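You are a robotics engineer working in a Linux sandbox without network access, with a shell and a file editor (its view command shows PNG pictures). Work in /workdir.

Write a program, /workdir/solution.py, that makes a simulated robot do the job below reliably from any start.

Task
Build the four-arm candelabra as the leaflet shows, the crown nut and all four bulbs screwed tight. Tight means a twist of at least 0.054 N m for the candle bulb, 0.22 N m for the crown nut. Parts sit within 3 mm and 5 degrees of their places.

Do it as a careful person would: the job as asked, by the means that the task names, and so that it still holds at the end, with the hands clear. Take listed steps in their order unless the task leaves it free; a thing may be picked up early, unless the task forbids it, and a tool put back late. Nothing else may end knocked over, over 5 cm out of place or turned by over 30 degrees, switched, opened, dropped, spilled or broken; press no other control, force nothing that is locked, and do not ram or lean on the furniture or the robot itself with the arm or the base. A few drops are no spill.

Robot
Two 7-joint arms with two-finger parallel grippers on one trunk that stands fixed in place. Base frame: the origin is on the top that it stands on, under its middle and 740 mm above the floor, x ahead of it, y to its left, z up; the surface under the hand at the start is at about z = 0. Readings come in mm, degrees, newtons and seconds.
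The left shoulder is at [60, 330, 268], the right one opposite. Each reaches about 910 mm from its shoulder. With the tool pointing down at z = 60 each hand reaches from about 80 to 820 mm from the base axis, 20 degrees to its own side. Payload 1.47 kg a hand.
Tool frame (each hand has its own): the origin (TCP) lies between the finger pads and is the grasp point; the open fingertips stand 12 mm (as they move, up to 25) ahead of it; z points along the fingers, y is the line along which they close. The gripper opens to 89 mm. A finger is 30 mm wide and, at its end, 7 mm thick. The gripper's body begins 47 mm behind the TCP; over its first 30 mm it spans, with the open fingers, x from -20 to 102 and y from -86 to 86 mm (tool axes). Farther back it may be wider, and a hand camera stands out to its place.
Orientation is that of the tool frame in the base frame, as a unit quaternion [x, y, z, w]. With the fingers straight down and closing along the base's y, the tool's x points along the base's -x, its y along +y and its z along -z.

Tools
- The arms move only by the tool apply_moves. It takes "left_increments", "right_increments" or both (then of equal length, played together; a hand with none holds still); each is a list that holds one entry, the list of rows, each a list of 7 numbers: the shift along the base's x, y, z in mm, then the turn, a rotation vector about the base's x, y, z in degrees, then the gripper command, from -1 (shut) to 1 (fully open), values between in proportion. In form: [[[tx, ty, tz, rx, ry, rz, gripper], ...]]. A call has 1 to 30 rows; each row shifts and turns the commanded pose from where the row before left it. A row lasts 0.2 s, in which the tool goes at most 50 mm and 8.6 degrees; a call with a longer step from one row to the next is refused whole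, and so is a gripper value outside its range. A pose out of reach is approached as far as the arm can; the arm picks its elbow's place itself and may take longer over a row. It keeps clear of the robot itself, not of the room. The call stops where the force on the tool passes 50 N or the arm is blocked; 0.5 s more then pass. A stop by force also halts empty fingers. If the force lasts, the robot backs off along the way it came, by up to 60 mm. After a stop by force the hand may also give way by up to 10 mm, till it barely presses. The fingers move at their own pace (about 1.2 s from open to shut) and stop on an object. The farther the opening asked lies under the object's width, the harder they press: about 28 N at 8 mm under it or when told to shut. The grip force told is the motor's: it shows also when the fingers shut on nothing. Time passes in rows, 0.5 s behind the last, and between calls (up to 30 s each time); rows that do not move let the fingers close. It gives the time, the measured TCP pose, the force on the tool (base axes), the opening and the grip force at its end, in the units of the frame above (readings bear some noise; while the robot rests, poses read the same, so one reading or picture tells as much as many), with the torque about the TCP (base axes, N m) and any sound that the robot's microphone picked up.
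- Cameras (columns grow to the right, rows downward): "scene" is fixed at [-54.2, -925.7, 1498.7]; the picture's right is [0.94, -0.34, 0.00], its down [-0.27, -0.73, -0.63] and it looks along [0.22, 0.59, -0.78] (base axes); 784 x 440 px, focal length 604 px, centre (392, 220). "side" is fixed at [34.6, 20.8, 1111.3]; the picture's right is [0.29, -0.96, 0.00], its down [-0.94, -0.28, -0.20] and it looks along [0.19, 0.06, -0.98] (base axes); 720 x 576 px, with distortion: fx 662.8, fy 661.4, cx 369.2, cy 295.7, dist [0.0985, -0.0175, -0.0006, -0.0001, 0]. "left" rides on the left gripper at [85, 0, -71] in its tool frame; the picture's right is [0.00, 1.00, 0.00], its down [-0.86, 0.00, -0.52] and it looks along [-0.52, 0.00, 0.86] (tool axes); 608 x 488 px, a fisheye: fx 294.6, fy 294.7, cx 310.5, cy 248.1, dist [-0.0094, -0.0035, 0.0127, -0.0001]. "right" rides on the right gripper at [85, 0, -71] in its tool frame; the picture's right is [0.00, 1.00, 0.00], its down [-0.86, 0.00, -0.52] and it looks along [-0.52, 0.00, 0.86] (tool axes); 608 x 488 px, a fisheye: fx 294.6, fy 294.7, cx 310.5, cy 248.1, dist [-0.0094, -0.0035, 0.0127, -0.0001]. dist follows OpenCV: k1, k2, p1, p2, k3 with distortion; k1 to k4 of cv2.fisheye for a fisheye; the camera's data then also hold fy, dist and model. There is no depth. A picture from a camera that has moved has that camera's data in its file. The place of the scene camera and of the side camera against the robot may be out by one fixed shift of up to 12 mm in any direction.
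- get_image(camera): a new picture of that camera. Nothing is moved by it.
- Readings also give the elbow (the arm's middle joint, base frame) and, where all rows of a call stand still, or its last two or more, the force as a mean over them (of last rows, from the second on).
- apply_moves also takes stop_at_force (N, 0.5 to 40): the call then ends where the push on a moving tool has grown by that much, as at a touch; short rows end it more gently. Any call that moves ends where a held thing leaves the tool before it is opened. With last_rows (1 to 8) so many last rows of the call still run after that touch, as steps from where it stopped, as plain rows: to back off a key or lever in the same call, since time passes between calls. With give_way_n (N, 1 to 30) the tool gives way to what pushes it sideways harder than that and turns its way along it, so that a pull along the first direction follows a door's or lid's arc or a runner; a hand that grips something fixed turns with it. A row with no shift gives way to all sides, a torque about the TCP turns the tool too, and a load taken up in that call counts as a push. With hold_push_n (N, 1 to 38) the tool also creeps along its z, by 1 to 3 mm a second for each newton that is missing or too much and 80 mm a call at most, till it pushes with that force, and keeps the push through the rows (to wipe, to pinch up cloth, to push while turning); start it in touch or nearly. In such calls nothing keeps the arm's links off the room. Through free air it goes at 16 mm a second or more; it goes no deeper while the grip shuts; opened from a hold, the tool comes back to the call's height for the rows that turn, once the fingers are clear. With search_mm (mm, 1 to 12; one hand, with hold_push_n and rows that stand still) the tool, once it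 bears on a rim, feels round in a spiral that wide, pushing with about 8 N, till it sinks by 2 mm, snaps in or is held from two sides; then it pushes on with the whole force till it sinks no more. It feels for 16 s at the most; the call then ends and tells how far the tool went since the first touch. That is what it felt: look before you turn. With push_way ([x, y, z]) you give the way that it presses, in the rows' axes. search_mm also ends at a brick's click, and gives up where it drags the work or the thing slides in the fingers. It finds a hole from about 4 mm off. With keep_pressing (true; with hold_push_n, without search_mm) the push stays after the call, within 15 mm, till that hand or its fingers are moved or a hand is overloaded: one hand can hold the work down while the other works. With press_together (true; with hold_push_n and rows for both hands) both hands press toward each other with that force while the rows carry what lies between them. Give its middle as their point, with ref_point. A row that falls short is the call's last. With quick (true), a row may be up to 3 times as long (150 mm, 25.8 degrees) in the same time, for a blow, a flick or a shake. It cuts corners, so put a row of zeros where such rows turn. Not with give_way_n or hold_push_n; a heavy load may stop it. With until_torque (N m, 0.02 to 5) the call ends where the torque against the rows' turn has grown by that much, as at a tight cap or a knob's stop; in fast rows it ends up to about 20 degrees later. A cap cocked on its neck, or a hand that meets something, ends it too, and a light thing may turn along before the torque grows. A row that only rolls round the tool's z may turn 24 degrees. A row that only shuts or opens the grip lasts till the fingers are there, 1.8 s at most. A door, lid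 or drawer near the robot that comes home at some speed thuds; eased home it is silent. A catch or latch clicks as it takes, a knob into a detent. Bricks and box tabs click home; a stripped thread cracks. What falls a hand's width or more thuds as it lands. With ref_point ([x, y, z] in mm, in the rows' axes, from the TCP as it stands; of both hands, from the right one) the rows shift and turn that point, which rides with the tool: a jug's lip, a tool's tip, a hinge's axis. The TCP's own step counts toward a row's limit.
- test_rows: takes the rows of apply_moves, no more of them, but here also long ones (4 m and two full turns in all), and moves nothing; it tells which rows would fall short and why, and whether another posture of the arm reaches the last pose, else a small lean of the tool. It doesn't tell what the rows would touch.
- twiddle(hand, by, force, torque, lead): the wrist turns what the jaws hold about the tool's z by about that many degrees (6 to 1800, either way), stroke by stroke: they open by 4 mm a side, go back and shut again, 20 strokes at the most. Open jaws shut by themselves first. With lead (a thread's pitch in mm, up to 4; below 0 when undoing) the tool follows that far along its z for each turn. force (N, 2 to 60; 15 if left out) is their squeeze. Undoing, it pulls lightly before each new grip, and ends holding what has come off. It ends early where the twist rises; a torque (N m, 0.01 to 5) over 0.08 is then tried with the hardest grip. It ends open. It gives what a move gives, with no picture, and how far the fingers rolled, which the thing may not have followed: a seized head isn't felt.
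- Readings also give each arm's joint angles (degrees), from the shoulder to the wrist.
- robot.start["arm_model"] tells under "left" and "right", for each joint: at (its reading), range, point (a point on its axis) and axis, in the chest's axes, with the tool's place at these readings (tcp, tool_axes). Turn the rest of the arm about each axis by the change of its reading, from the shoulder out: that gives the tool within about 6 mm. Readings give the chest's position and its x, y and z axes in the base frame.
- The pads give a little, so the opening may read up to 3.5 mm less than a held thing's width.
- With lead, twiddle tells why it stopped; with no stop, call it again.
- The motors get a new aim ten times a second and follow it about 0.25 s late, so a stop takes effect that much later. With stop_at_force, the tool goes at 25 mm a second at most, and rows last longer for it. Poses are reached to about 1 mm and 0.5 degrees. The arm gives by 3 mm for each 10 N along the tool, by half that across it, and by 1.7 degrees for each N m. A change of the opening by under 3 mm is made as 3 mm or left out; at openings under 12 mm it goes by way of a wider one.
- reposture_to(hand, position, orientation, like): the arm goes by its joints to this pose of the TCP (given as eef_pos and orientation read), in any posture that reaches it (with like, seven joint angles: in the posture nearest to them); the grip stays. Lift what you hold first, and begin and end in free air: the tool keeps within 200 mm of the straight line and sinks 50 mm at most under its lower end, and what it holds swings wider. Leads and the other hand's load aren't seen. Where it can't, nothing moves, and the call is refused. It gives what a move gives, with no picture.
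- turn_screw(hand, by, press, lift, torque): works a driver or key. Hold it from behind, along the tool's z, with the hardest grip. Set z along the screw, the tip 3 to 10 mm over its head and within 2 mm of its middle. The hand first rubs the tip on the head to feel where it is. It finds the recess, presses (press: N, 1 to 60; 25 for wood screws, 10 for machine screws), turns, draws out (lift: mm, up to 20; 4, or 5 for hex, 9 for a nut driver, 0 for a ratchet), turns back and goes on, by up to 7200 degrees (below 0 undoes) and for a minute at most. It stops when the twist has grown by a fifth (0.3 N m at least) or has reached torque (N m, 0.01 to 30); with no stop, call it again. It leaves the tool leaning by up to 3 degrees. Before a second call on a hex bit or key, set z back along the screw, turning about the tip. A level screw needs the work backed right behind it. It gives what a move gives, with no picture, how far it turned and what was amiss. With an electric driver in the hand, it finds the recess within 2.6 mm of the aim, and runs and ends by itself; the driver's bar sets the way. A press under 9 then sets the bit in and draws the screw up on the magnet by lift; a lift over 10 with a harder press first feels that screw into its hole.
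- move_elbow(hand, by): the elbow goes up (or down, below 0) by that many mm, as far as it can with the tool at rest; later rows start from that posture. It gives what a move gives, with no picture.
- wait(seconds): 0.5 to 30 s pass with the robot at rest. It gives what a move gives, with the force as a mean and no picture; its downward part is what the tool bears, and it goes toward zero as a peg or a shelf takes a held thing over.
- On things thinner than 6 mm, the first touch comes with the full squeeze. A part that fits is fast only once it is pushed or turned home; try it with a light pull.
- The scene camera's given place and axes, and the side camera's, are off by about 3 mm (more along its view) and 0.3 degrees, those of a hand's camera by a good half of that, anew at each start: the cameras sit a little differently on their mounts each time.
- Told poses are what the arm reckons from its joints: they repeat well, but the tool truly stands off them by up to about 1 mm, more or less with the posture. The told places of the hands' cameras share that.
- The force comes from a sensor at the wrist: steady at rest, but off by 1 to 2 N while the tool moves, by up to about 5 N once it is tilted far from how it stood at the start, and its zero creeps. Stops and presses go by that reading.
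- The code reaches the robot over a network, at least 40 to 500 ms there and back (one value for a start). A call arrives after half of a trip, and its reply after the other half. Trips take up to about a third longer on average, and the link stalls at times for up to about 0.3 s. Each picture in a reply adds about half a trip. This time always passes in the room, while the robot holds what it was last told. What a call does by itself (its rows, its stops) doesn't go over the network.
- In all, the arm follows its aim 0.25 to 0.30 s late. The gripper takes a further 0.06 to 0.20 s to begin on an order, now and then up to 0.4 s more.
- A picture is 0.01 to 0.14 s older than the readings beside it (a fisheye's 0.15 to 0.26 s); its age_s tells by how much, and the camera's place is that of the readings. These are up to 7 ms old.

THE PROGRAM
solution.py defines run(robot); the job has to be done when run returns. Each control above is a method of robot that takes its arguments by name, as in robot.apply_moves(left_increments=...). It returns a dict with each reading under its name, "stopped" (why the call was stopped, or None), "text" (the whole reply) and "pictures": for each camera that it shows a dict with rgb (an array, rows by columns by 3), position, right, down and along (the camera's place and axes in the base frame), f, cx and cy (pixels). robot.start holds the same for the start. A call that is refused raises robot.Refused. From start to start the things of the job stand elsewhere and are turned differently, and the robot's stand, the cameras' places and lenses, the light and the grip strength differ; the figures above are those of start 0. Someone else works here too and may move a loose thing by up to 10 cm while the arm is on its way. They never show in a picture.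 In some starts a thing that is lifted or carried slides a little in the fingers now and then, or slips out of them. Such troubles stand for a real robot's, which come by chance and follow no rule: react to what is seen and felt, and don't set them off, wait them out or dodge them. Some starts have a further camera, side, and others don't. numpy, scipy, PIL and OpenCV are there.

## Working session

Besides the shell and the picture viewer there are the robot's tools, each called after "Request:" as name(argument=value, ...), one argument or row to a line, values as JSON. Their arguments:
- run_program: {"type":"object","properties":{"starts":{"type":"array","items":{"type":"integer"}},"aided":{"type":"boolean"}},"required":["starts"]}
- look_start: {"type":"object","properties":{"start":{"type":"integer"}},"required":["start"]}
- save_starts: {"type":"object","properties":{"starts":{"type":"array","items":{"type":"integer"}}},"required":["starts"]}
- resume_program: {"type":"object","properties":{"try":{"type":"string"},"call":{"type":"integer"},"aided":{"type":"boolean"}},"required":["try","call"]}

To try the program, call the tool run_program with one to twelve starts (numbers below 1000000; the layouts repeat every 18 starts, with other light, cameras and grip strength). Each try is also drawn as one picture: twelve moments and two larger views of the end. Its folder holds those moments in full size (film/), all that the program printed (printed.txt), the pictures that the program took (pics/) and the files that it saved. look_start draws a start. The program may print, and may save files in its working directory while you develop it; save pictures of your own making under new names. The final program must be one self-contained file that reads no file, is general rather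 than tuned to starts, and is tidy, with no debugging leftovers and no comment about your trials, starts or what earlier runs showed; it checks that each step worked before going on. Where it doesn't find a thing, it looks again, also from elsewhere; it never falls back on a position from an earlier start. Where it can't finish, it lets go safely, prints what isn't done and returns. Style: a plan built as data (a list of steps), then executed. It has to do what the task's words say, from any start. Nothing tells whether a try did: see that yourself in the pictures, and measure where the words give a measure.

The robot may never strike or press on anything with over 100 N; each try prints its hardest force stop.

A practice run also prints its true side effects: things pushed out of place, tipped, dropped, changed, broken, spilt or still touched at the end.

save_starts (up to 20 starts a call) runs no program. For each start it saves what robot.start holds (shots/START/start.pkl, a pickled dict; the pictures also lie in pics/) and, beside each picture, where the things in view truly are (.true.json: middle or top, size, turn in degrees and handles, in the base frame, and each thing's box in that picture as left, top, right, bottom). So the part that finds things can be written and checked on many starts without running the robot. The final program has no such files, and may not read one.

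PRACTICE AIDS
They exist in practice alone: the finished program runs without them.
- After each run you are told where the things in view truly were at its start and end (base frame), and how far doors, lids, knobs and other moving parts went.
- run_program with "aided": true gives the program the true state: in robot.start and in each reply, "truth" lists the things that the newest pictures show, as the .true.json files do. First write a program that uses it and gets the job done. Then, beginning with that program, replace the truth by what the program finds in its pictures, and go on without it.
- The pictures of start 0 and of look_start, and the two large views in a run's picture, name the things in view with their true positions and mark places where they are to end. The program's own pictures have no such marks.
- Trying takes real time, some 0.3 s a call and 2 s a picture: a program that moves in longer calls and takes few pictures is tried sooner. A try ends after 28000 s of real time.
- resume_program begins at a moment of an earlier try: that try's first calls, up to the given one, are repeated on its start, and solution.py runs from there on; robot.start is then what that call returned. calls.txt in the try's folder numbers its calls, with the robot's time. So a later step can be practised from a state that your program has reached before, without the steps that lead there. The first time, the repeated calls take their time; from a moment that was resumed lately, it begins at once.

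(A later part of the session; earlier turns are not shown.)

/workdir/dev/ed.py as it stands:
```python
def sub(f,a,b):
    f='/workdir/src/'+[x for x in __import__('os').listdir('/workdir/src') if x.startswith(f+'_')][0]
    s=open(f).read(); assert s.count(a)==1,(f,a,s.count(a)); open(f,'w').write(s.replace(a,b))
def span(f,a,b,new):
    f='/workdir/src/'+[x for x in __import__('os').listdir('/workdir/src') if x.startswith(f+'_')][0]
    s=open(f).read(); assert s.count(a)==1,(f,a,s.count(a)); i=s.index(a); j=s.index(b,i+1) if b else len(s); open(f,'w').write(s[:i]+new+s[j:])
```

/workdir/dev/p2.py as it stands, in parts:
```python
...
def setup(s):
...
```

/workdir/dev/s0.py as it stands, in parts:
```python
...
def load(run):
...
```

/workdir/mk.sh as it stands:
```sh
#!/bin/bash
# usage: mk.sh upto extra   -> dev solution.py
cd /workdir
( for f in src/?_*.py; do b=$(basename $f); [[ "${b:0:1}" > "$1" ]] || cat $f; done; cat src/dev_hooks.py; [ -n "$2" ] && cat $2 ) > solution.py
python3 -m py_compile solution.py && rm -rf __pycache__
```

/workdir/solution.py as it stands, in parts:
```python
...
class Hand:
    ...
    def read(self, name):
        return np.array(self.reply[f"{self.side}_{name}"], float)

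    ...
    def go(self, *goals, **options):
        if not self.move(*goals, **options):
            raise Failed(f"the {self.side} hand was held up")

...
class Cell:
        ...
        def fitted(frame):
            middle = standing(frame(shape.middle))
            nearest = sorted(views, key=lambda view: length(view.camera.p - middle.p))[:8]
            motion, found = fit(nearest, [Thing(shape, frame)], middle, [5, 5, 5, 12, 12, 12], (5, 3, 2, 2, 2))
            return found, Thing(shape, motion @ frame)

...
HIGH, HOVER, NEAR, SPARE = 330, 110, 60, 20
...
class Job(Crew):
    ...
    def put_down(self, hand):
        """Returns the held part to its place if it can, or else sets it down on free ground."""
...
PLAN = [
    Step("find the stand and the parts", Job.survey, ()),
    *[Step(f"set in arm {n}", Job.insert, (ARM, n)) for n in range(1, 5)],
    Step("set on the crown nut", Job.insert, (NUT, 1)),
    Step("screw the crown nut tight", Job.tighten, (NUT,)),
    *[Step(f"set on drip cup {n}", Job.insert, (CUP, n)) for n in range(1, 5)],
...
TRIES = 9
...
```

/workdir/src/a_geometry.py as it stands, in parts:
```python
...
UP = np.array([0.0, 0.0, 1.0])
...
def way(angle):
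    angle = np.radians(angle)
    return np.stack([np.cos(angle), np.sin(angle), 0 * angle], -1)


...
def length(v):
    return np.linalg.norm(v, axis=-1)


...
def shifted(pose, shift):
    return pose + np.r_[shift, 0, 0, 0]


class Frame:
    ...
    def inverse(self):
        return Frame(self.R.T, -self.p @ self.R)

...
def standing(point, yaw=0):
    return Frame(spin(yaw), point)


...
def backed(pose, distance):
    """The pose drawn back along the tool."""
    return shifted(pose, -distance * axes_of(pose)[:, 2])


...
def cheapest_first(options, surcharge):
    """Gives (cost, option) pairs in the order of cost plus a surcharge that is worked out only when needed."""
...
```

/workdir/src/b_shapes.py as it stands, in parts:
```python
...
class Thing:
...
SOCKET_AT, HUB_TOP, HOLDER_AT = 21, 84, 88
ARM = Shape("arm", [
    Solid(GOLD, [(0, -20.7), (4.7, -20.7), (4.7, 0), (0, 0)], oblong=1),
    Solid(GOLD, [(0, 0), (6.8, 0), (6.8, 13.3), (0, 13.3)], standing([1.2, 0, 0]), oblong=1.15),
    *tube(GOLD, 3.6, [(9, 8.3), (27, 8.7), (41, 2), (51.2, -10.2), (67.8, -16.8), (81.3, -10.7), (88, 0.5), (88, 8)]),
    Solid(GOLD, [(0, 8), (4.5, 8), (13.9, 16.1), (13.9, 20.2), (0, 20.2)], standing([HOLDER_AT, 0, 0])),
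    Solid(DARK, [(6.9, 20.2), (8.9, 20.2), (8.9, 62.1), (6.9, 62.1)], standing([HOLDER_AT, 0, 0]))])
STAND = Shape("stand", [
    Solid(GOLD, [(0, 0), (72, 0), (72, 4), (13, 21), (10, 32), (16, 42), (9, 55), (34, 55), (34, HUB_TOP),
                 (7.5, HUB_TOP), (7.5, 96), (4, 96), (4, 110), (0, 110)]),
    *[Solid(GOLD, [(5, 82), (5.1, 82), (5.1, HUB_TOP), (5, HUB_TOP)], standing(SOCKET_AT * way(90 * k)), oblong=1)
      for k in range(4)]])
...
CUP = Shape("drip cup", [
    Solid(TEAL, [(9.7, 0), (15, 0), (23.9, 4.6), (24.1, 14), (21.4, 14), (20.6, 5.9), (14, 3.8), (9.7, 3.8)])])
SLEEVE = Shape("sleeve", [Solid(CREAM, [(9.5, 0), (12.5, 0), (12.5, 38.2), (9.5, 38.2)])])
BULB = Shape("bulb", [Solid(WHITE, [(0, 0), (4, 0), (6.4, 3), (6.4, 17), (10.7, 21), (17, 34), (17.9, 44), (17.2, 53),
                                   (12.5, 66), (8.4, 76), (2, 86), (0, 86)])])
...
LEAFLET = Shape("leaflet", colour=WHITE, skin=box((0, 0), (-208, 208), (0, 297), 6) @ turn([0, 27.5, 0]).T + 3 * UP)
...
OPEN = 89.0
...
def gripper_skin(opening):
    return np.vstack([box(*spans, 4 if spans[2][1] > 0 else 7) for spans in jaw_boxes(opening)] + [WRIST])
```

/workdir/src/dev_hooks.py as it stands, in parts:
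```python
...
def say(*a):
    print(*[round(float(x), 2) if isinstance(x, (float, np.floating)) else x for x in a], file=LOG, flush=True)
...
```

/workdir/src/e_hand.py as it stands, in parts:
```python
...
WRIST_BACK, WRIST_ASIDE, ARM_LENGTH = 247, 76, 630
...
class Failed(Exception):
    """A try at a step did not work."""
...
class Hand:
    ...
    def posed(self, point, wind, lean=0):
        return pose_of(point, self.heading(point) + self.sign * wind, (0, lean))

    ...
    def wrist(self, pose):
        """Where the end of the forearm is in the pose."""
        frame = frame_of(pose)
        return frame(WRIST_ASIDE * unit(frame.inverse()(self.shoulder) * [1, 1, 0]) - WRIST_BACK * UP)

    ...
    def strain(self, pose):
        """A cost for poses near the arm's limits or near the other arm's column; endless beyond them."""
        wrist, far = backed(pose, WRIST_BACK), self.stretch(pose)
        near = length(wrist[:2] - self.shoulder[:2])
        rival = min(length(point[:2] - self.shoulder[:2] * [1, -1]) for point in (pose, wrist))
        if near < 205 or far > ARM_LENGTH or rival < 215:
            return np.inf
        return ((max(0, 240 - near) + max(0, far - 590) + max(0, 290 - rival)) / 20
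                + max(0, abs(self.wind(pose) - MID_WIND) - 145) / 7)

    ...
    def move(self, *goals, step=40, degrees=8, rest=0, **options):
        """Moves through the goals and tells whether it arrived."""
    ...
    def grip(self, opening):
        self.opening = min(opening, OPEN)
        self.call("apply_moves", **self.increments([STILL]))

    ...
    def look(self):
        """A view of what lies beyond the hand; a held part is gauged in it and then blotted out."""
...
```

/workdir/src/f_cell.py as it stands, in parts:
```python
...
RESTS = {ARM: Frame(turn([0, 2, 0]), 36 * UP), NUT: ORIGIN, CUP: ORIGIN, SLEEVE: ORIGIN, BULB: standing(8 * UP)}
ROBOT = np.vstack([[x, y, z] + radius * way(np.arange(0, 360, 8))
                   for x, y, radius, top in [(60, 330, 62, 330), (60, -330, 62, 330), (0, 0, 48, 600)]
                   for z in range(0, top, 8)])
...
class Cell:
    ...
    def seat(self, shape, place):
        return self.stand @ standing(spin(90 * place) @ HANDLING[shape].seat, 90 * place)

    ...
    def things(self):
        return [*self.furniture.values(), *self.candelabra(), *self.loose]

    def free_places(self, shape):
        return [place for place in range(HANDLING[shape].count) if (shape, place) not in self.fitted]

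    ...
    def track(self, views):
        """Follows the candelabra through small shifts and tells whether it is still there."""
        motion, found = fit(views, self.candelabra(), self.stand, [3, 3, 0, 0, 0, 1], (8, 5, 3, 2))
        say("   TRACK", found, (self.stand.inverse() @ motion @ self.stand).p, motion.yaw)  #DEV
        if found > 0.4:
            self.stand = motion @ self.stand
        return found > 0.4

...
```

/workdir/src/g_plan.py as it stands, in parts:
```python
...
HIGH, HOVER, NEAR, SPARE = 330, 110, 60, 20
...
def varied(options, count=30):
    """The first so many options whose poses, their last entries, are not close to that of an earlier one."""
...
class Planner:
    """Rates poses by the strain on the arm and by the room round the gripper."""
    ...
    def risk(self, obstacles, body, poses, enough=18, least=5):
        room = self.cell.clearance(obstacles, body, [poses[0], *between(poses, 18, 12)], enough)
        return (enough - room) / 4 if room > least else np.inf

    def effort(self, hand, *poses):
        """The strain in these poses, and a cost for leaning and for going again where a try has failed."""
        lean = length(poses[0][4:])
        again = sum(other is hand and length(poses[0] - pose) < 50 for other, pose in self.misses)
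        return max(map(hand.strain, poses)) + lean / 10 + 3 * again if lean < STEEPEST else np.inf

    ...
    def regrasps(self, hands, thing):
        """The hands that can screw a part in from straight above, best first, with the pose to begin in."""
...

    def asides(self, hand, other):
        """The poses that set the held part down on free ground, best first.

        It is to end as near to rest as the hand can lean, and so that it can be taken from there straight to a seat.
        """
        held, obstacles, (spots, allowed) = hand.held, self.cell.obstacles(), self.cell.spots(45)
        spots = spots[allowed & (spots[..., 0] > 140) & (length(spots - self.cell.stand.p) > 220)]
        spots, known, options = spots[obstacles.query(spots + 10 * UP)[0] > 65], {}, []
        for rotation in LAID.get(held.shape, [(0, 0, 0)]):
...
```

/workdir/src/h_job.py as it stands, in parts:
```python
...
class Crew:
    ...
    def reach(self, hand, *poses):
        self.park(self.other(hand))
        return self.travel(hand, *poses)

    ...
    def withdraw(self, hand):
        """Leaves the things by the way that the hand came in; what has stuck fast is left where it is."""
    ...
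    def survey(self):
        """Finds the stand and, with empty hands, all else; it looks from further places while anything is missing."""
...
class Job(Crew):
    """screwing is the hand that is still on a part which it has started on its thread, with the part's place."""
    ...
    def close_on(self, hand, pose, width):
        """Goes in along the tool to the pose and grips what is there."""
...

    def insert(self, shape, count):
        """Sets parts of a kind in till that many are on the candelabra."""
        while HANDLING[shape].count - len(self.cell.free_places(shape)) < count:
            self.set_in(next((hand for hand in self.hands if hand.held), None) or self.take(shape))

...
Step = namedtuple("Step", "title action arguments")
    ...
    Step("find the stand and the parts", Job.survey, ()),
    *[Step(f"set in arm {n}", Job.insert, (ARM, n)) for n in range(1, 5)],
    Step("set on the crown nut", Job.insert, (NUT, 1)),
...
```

View /workdir/v/m.png

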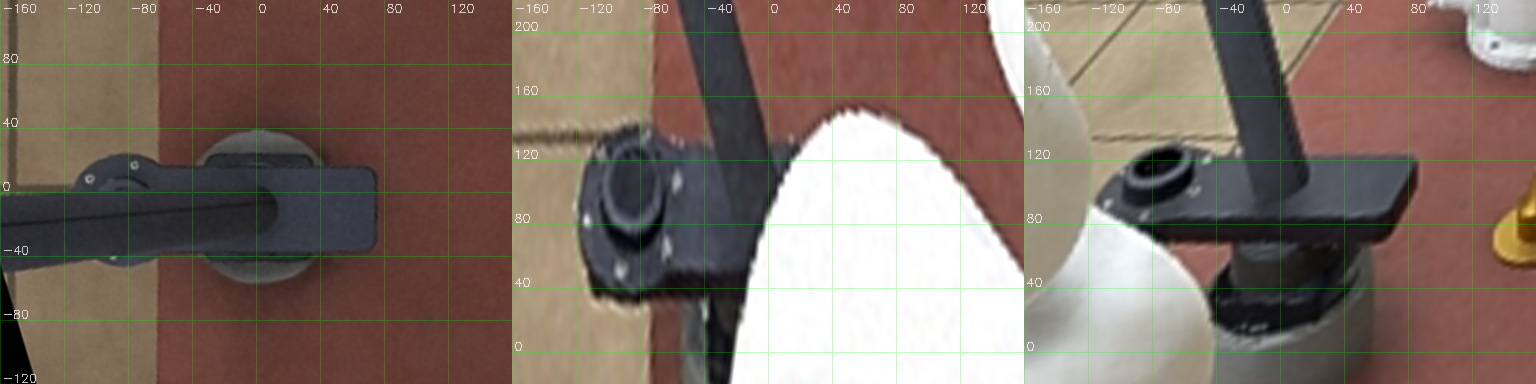

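```bash
cd /workdir/dev; python3 - <<'E'
from ed import *
span('f',"ROBOT = np.vstack","SURE = ",'''ROBOT = np.vstack([[x, y, z] + radius * way(np.arange(0, 360, 8)) for x, y, radius, low, high in [
    (60, 330, 62, 0, 330), (60, -330, 62, 0, 330), (0, 0, 52, 0, 76), (0, 0, 80, 76, 112), (-20, 0, 35, 112, 500)]
    for z in range(low, high, 8)])
''')
sub('e',"if near < 205 or far > ARM_LENGTH or rival < 215:","if near < np.interp(wrist[2], [300, 400], [200, 155]) or far > ARM_LENGTH or rival < 185:")
sub('e',"return ((max(0, 240 - near) + max(0, far - 590) + max(0, 290 - rival)) / 20","return ((max(0, 240 - near) + max(0, far - 590) + max(0, 290 - rival) + 5 * max(0, 220 - rival)) / 20")
E
nohup python3 m4.py 1 stand 45 > /tmp/a.txt 2>&1 &
nohup python3 m4.py 2 stand 45 > /tmp/b.txt 2>&1 &
sleep 575; cat /tmp/a.txt /tmp/b.txt
```

```text
0 [327.  80.   0.] [344.5    8.93   0.  ] aL2 aL2 aL2 aL2 N1.9 dL0 dL-0 dL-25 dL-25 sR-25 sR0 sR-0 SLEEVE_NOGRASP bR0 bR0 bR0 bR0
17 [315.  22.   0.] [219.65  39.63   0.  ] aL2 aL2 aL2 aL2 N1.9 dL-15 dL-0 dL55 dL-25 sL0 sR0 sR-0 sR-15 bR0 bR0 bR0_NOSCREW bL0
```

```bash
sleep 570; cat /tmp/a.txt /tmp/b.txt
```

```text
0 [327.  80.   0.] [344.5    8.93   0.  ] aL2 aL2 aL2 aL2 N1.9 dL0 dL-0 dL-25 dL-25 sR-25 sR0 sR-0 SLEEVE_NOGRASP bR0 bR0 bR0 bR0
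11 [358. 116.   0.] [279.49 136.51   0.  ] aL2 aL2 aL2 aL2 N1.9 dL0 dL-0 dL-25 DRIP CUP_NOGRASP sL0 sL0 sR0 sL0 bL0 bL0 bR0 bL15
17 [315.  22.   0.] [219.65  39.63   0.  ] aL2 aL2 aL2 aL2 N1.9 dL-15 dL-0 dL55 dL-25 sL0 sR0 sR-0 sR-15 bR0 bR0 bR0_NOSCREW bL0
0 [327.  80.   0.] [353.18   6.67   0.  ] aL2 aL2 aL2 aL2 N1.9 dL0 dL-0 dL-25 dL-25 sR25 sR0 sR-0 SLEEVE_NOGRASP bR0 bR0 bR0 bR0
```

```bash
cd /workdir/dev; cat /tmp/a.txt /tmp/b.txt | cut -c1-170; python3 - <<'E'
from ed import *
sub('g','''    def asides(self, hand, other):''','''    def crowding(self, hands, spot):
        """A cost for building on a spot: for parts that the arms would overhang, and for seats hard to screw on."""
        cell = copy.copy(self.cell)
        cell.stand = standing(spot, cell.stand.yaw)
        bulbs = [Thing(BULB, cell.seat(BULB, place)) for place in cell.free_places(BULB)]
        return (sum(max(0, 122 - length((thing.middle - spot)[:2])) for thing in cell.loose)
                + sum(next(Planner(cell).regrasps(hands, bulb), [30])[0] for bulb in bulbs))

    def slides(self, hands):
        """The ways to slide the bare stand from a crowded spot to a clearly better one: the hand and its two poses."""
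        here, options = self.cell.stand.p, []
        crowding = self.crowding(hands, here)
        others = np.vstack([ROBOT] + [thing.skin for thing in self.cell.things() if thing.shape is not STAND])
        obstacles, ground = cKDTree(others), cKDTree(others[:, :2])
        for distance, angle in itertools.product((25, 45, 70) if crowding > 14 else (), range(0, 360, 30)):
            spot = here + distance * way(angle)
            if ground.query(np.linspace(here, spot, 4)[1:, :2])[0].min() > 79:
                if (cost := self.crowding(hands, spot) + distance / 20) < crowding - 6:
                    for hand, wind in itertools.product(hands, (90, 180, 270)):
                        start = hand.posed(here + (HUB_TOP - 5) * UP, wind)
                        end = shifted(start, spot - here)
                        options.append((cost + self.effort(hand, start, end), (hand, start, end)))
        return cheapest_first(options, lambda option: self.risk(obstacles, gripper_skin(OPEN), option[1:]))

    def asides(self, hand, other):''')
sub('h','''    def insert(self, shape, count):''','''    def make_room(self):
        """Slides the stand by its hub if it stands too close to the parts or to the robot for the building."""
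        for _, (hand, start, end) in varied(self.planner.slides(self.hands)):
            say("SLIDE", hand.side, start, end)  #DEV
            hand.grip(OPEN)
            if self.reach(hand, backed(start, NEAR), start, end):
                if not self.cell.track([hand.look()]) or length((self.cell.stand.p - start[:3])[:2]) > 5:
                    raise Failed("the stand is not where it was")
                self.close_on(hand, start, 68)
                hand.move(backed(start, 1.5), backed(end, 1.5), end, step=4)
                hand.refuge = backed(hand.aim, NEAR)[:3]
                self.withdraw(hand)
                return self.survey()

    def insert(self, shape, count):''')
sub('h','''    *[Step(f"set in arm''','''    Step("see that the stand has room", Job.make_room, ()),
    *[Step(f"set in arm''')
E
cat > m5.py <<'E'
from m1 import *
out=[]
for s in range(18):
    c,hands=setup(s); out.append(round(Planner(c).crowding(hands,c.stand.p),1))
print(out)
for s,p in ((0,(344.5,9)),(11,(279.5,136.5)),(17,(219.6,39.6)),(0,(353,6.7)),(8,(306,162.6)),(1,(246,-35)),(5,(238,15))):
    c,hands=setup(s); c.stand=standing([*p,0],c.stand.yaw); P=Planner(c); t0=time.time()
    o=next(P.slides(hands),None); print(s,round(P.crowding(hands,c.stand.p),1),o and (round(o[0],1),o[1][0].side,o[1][2]),round(time.time()-t0))
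E
python3 m5.py
```

```text
0 [327.  80.   0.] [344.5    8.93   0.  ] aL2 aL2 aL2 aL2 N1.9 dL0 dL-0 dL-25 dL-25 sR-25 sR0 sR-0 SLEEVE_NOGRASP bR0 bR0 bR0 bR0
11 [358. 116.   0.] [279.49 136.51   0.  ] aL2 aL2 aL2 aL2 N1.9 dL0 dL-0 dL-25 DRIP CUP_NOGRASP sL0 sL0 sR0 sL0 bL0 bL0 bR0 bL15
17 [315.  22.   0.] [219.65  39.63   0.  ] aL2 aL2 aL2 aL2 N1.9 dL-15 dL-0 dL55 dL-25 sL0 sR0 sR-0 sR-15 bR0 bR0 bR0_NOSCREW bL0
0 [327.  80.   0.] [353.18   6.67   0.  ] aL2 aL2 aL2 aL2 N1.9 dL0 dL-0 dL-25 dL-25 sR25 sR0 sR-0 SLEEVE_NOGRASP bR0 bR0 bR0 bR0
[np.float64(0.0), np.float64(0.0), np.float64(0.0), np.float64(0.0), np.float64(0.0), np.float64(0.0), np.float64(0.0), np.float64(0.0), np.float64(0.0), np.float64(0.0), np.float64(0.0), np.float64(0.0), np.float64(0.0), np.float64(0.0), np.float64(0.0), np.float64(0.0), np.float64(0.0), np.float64(0.0)]
0 24.9 (np.float64(1.2), 'left', array([344.5 ,  34.  ,  79.  ,  41.55,   0.  ,   0.  ])) 4
11 2.5 None 0
17 30.6 (np.float64(2.2), 'left', array([264.6 ,  39.6 ,  79.  ,  28.79,   0.  ,   0.  ])) 9
0 28.7 (np.float64(2.2), 'left', array([330.5 ,  45.67,  79.  ,  42.19,   0.  ,   0.  ])) 7
8 2.3 None 0
1 0.0 None 1
5 0.0 None 1
```

```bash
cd /workdir/dev; cat /tmp/a.txt /tmp/b.txt | tail -n +5 | cut -c1-170; cat > m6.py <<'E'
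from m1 import *
for s in range(18):
    c,hands=setup(s); T=c.table.inverse(); o=T(c.stand.p); f=lambda sh:(np.array([T(t.middle) for t in c.loose if t.shape is sh])-o)[:,:2]
    print(s,'yaw %.0f far %.0f near %.0f'%(c.table.yaw,c.far,c.near),'stand',o[:2].round(),'far-stand %.0f'%(c.far-o[0]),'leaf',(T(c.furniture[LEAFLET].frame.p)-o)[:2].round(),*[(sh.name[0],f(sh).mean(0).round().astype(int).tolist()) for sh in (ARM,CUP,SLEEVE,BULB)],'cup-col %.0f'%min(length((t.middle-[60,330,0])[:2]) for t in c.loose if t.shape is CUP))
E
python3 m6.py
```

```text
17 [315.  22.   0.] [219.65  39.63   0.  ] aL2 aL2 aL2 aL2 N1.9 dL-15 dL-0 dL55 dL-25 sL0 sR0 sR-0 sR-15 bR0 bR0 bR0_NOSCREW bL0
0 [327.  80.   0.] [353.18   6.67   0.  ] aL2 aL2 aL2 aL2 N1.9 dL0 dL-0 dL-25 dL-25 sR25 sR0 sR-0 SLEEVE_NOGRASP bR0 bR0 bR0 bR0
0 yaw 0 far 730 near -68 stand [327.  80.] far-stand 403 leaf [184.  70.] ('a', [63, 326]) ('d', [-123, 262]) ('s', [18, -194]) ('b', [105, -288]) cup-col 121
1 yaw 0 far 724 near -62 stand [334. -14.] far-stand 390 leaf [187.  14.] ('a', [56, 318]) ('d', [-134, 256]) ('s', [-67, -237]) ('b', [91, -281]) cup-col 106
2 yaw 0 far 730 near -74 stand [313.  23.] far-stand 417 leaf [208. -23.] ('a', [95, 250]) ('d', [-112, 210]) ('s', [19, -273]) ('b', [147, -240]) cup-col 111
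3 yaw 0 far 686 near -108 stand [297.  34.] far-stand 388 leaf [185.  11.] ('a', [64, 248]) ('d', [-130, 261]) ('s', [-69, -299]) ('b', [81, -261]) cup-col 107
4 yaw 0 far 676 near -122 stand [259.  12.] far-stand 417 leaf [212. -12.] ('a', [83, 296]) ('d', [-106, 304]) ('s', [-19, -215]) ('b', [157, -226]) cup-col 106
5 yaw 0 far 730 near -74 stand [309.   9.] far-stand 421 leaf [212.  -9.] ('a', [97, 315]) ('d', [-99, 240]) ('s', [-43, -318]) ('b', [125, -252]) cup-col 126
6 yaw 0 far 724 near 18 stand [358.  84.] far-stand 367 leaf [145.  32.] ('a', [31, 245]) ('d', [-135, 283]) ('s', [1, -224]) ('b', [105, -319]) cup-col 116
7 yaw 0 far 729 near -53 stand [325.   0.] far-stand 404 leaf [196. -75.] ('a', [67, 266]) ('d', [-89, 275]) ('s', [6, -228]) ('b', [110, -299]) cup-col 163
8 yaw 0 far 730 near -62 stand [343.  72.] far-stand 387 leaf [169.  42.] ('a', [72, 281]) ('d', [-166, 249]) ('s', [-57, -267]) ('b', [81, -272]) cup-col 108
9 yaw 0 far 682 near -110 stand [322.  23.] far-stand 360 leaf [139.  77.] ('a', [27, 279]) ('d', [-178, 304]) ('s', [-78, -260]) ('b', [36, -259]) cup-col 109
10 yaw 0 far 726 near -65 stand [377.  64.] far-stand 349 leaf [126.  92.] ('a', [-1, 371]) ('d', [-196, 290]) ('s', [-79, -241]) ('b', [59, -260]) cup-col 102
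11 yaw 0 far 724 near -62 stand [358. 116.] far-stand 366 leaf [163. -16.] ('a', [43, 325]) ('d', [-164, 237]) ('s', [-58, -265]) ('b', [97, -311]) cup-col 133
12 yaw 0 far 724 near -62 stand [307.  -8.] far-stand 417 leaf [204. -32.] ('a', [62, 287]) ('d', [-107, 302]) ('s', [-6, -280]) ('b', [133, -257]) cup-col 137
13 yaw 0 far 676 near -116 stand [255.  23.] far-stand 421 leaf [216.  27.] ('a', [71, 282]) ('d', [-86, 289]) ('s', [-23, -256]) ('b', [140, -264]) cup-col 127
14 yaw -44 far 546 near -261 stand [143. 395.] far-stand 403 leaf [195.   2.] ('a', [45, 333]) ('d', [-156, 241]) ('s', [-48, -274]) ('b', [97, -258]) cup-col 334
15 yaw 0 far 724 near -68 stand [363. 103.] far-stand 361 leaf [158.  -3.] ('a', [21, 239]) ('d', [-176, 248]) ('s', [-80, -304]) ('b', [75, -251]) cup-col 143
16 yaw 0 far 682 near -116 stand [290.   8.] far-stand 392 leaf [172. -42.] ('a', [47, 355]) ('d', [-132, 309]) ('s', [-53, -214]) ('b', [72, -283]) cup-col 132
17 yaw 0 far 730 near -68 stand [315.  22.] far-stand 415 leaf [206. -22.] ('a', [103, 257]) ('d', [-112, 239]) ('s', [-30, -278]) ('b', [107, -266]) cup-col 129
```

```bash
cd /workdir; pgrep -af "m4.py" ; tail -n 3 /tmp/a.txt /tmp/b.txt | cut -c1-170; grep -n "def make_room\|def slides\|def crowding\|def hop\|def placing\|def arrived" src/*.py; ./mk.sh z && wc -l solution.py; cat /tmp/x5.py
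```

```text
==> /tmp/a.txt <==
15 [363. 103.   0.] [368.79  32.93   0.  ] aL2 aL2 aL2 aL2 N1.9 dL-0 dL-15 dL-15 dL-15 sL0 sL0 sR0 sR-15 bR-0 bR0 bR0 BULB_NOGRASP
14 [379. 181.   0.] [298.64 238.13   0.  ] aL2 aL2 aL2 aL2 N1.9 dL0 dL0 dL0 dL15 sL-25 sL0 sL0 sL25 bL0 bL0 bL0 bL15_NOSCREW
{True: 39, False: 6}

==> /tmp/b.txt <==
16 [290.   8.   0.] [220.95 -52.74   0.  ] aL2 aL2 aL2 aL2 N1.9 dL-15 dL-15 dL-15 dL-25 sR-15 sR-15 sR-15 sR15 bR0_NOSCREW bR0 bR0 bR0
4 [259.  12.   0.] [202.23 -28.64   0.  ] aL2 aL2 aL2 aL2 N1.9 dL15 dL-15 dL-25 dL-25 sR0 sR-15 sR0 sR-35 bR0 bR0 bR0_NOSCREW bR0
{True: 40, False: 5}
src/e_hand.py:132:    def hop(self, goal):
src/e_hand.py:153:    def arrived(self, goal, pressed=False):
src/g_plan.py:97:    def placing(self, hand, held, known):
src/g_plan.py:139:    def crowding(self, hands, spot):
src/g_plan.py:147:    def slides(self, hands):
src/h_job.py:370:    def make_room(self):
1751 solution.py
def dump(job,name,**more):
    c=job.cell
    pickle.dump(dict(things=[(t.shape.name,t.frame.R,t.frame.p) for t in [*c.furniture.values(),*c.loose]],stand=(c.stand.R,c.stand.p),fitted={(s.name,p):v for (s,p),v in c.fitted.items()},**more),open(name,'wb'))
def run(robot):
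    job=Job(robot); rg=np.random.default_rng(int(abs(robot.start['right_eef_pos'][0])*10))
    carry_out(job,PLAN[0]); carry_out(job,PLAN[1])
    for k,shape in enumerate([ARM,ARM,NUT,CUP,CUP,SLEEVE,SLEEVE,BULB,BULB]):
        try:
            hand=job.take(shape); p=hand.aim.copy()
            if k%2==0:
                goal=p+[*rg.uniform(-12,12,2),-HOVER+35,0,0,rg.choice([0,20])]
                hand.go(goal); hand.held=None; hand.grip(OPEN); hand.go(p)
            else:
                t=np.r_[(p[:2]+job.cell.stand.p[:2])/2,240]; goal=hand.posed(t,180,rg.choice([0,20]))
                job.reach(hand,goal); hand.held=None; hand.opening=OPEN; hand.move(shifted(goal,100*unit((job.cell.stand.p-t)*[1,1,0])),step=25,rest=3)
            print('dropped',shape.name,k%2,goal.round(),hand.reply.get('sound'),hand.reply['text'][-100:].replace('\n',' '))
        except Failed as e: print('F',e); job.recover(True)
    n0=len(SHOTS); T={}
    old=robot.get_image
    def get(**k):
        r=old(**k)
        for t in r.get('truth',[]) if isinstance(r.get('truth',[]),list) else r['truth']['things']: T[tuple(t['centre'])]=t
        return r
    class Rb:
        def __getattr__(s,n): return get if n=='get_image' else getattr(robot,n)
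    for h in job.hands: h.robot=Rb()
    job.look_round(job.hands); n1=len(SHOTS); job.look_round(job.hands); n2=len(SHOTS)
    known=[t.middle for t in job.cell.things()]; C=[]
    for t in list(T.values()):
        c=np.array(t['centre'])
        if t['name'].split()[-1] in ('arm','cup','sleeve','bulb','nut') and min(length(c-m) for m in known)>10 and c[2]>-20:
            a=len(SHOTS); h=min(job.hands,key=lambda h:abs(length((c-h.shoulder)[:2])-350))
            try: job.look_at(h,c*[1,1,0])
            except Failed as e: print(e)
            C.append((t,a,len(SHOTS))); print(t,a,len(SHOTS))
    dump(job,'cell.pkl',rounds=(n0,n1,n2),close=C,truth=list(T.values()))
    job.stand_clear()
```

```bash
cd /workdir/dev; cat > mkx.py <<'E'
import pickle,sys
def build(scen,out='/tmp/x7.py'):
    keys={tuple(round(x) for x in pickle.load(open(f'/workdir/shots/{s}/start.pkl','rb'))['right_eef_pos']):v for s,v in scen.items()}
    open(out,'w').write('SCEN=%r\n'%keys+open('/workdir/dev/hook_drop.py').read())
E
cat > hook_drop.py <<'E'
_run=run; _take=Job.take; _room=Job.make_room; _lower=Job.lower; COUNT={}; MINE={}; RG=np.random.default_rng(1)
def dump(job,name):
    c=job.cell
    pickle.dump(dict(things=[(t.shape.name,t.frame.R,t.frame.p) for t in [*c.furniture.values(),*c.loose]],stand=(c.stand.R,c.stand.p),fitted={(s.name,p):v for (s,p),v in c.fitted.items()},shots=len(SHOTS)),open(name,'wb'))
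def take(job,shape):
    dump(job,'cell_%d.pkl'%len(SHOTS))
    hand=_take(job,shape); k=shape.name.split()[-1]; COUNT[k]=COUNT.get(k,0)+1; mode=MINE.get(k+str(COUNT[k]))
    if mode=='back':
        say('PUTBACK',k); job.put_down(hand); raise Failed('put back on purpose')
    if mode=='aside':
        say('PUTASIDE',k); hand.held.home=None; job.put_down(hand); raise Failed('put aside on purpose')
    if mode:
        p=hand.aim.copy()
        if mode=='low':
            hand.go(p+[*RG.uniform(-10,10,2),-HOVER+30,0,0,RG.choice([0,15])]); hand.held=None; hand.grip(hand.width+14); hand.go(p)
        else:
            t=np.r_[p[:2]+0.25*(job.cell.stand.p-p[:3])[:2],p[2]]; hand.go(np.r_[t,p[3:]]+[0,0,0,0,0,15]); hand.held=None; hand.grip(OPEN)
        hand.grip(0); say('DROPPED',k,mode); raise Failed('dropped on purpose')
    return hand
def room(job):
    if 'to' in MINE:
        old=job.planner.slides; here=job.cell.stand.p; spot=np.r_[MINE.pop('to'),here[2]]; h=job.hands[0]; a=h.posed(here+79*UP,180)
        job.planner.slides=lambda hands:[(0,(h,a,shifted(a,spot-here)))]
        _room(job); job.planner.slides=old
        if MINE.get('stay'): return
    _room(job)
Job.take=take
PLAN[1]=Step(PLAN[1].title,room,()); TRIES=7
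def run(robot):
    global RG
    e=np.array(robot.start['right_eef_pos']); RG=np.random.default_rng(int(abs(e[0])*10))
    MINE.update(min(SCEN.items(),key=lambda kv:length(np.array(kv[0])-e))[1]); print(MINE)
    _run(robot)
E
python3 - <<'E'
from mkx import *
build({11:{},14:{},0:{'to':(270,110),'stay':1},17:{'to':(235,35)},
 1:{'sleeve1':'mid','bulb2':'mid'},2:{'sleeve3':'mid','bulb1':'low'},3:{'arm2':'mid','bulb4':'mid'},4:{'arm1':'low','sleeve2':'low'},
 5:{'arm4':'back','nut1':'mid','cup2':'mid','sleeve4':'back','bulb1':'back','bulb3':'aside'},6:{'arm3':'aside','bulb2':'low'}})
E
cd ..; ./mk.sh z /tmp/x7.py; grep -n "^SCEN" solution.py | cut -c1-400
```

```text
1752:SCEN={(378, -100, 338): {}, (463, 3, 361): {}, (384, -80, 334): {'to': (270, 110), 'stay': 1}, (364, -146, 309): {'to': (235, 35)}, (383, -259, 336): {'sleeve1': 'mid', 'bulb2': 'mid'}, (358, -157, 315): {'sleeve3': 'mid', 'bulb1': 'low'}, (438, -238, 346): {'arm2': 'mid', 'bulb4': 'mid'}, (414, -208, 266): {'arm1': 'low', 'sleeve2': 'low'}, (419, -194, 261): {'arm4': 'back', 'nut1': 'mid', '
```

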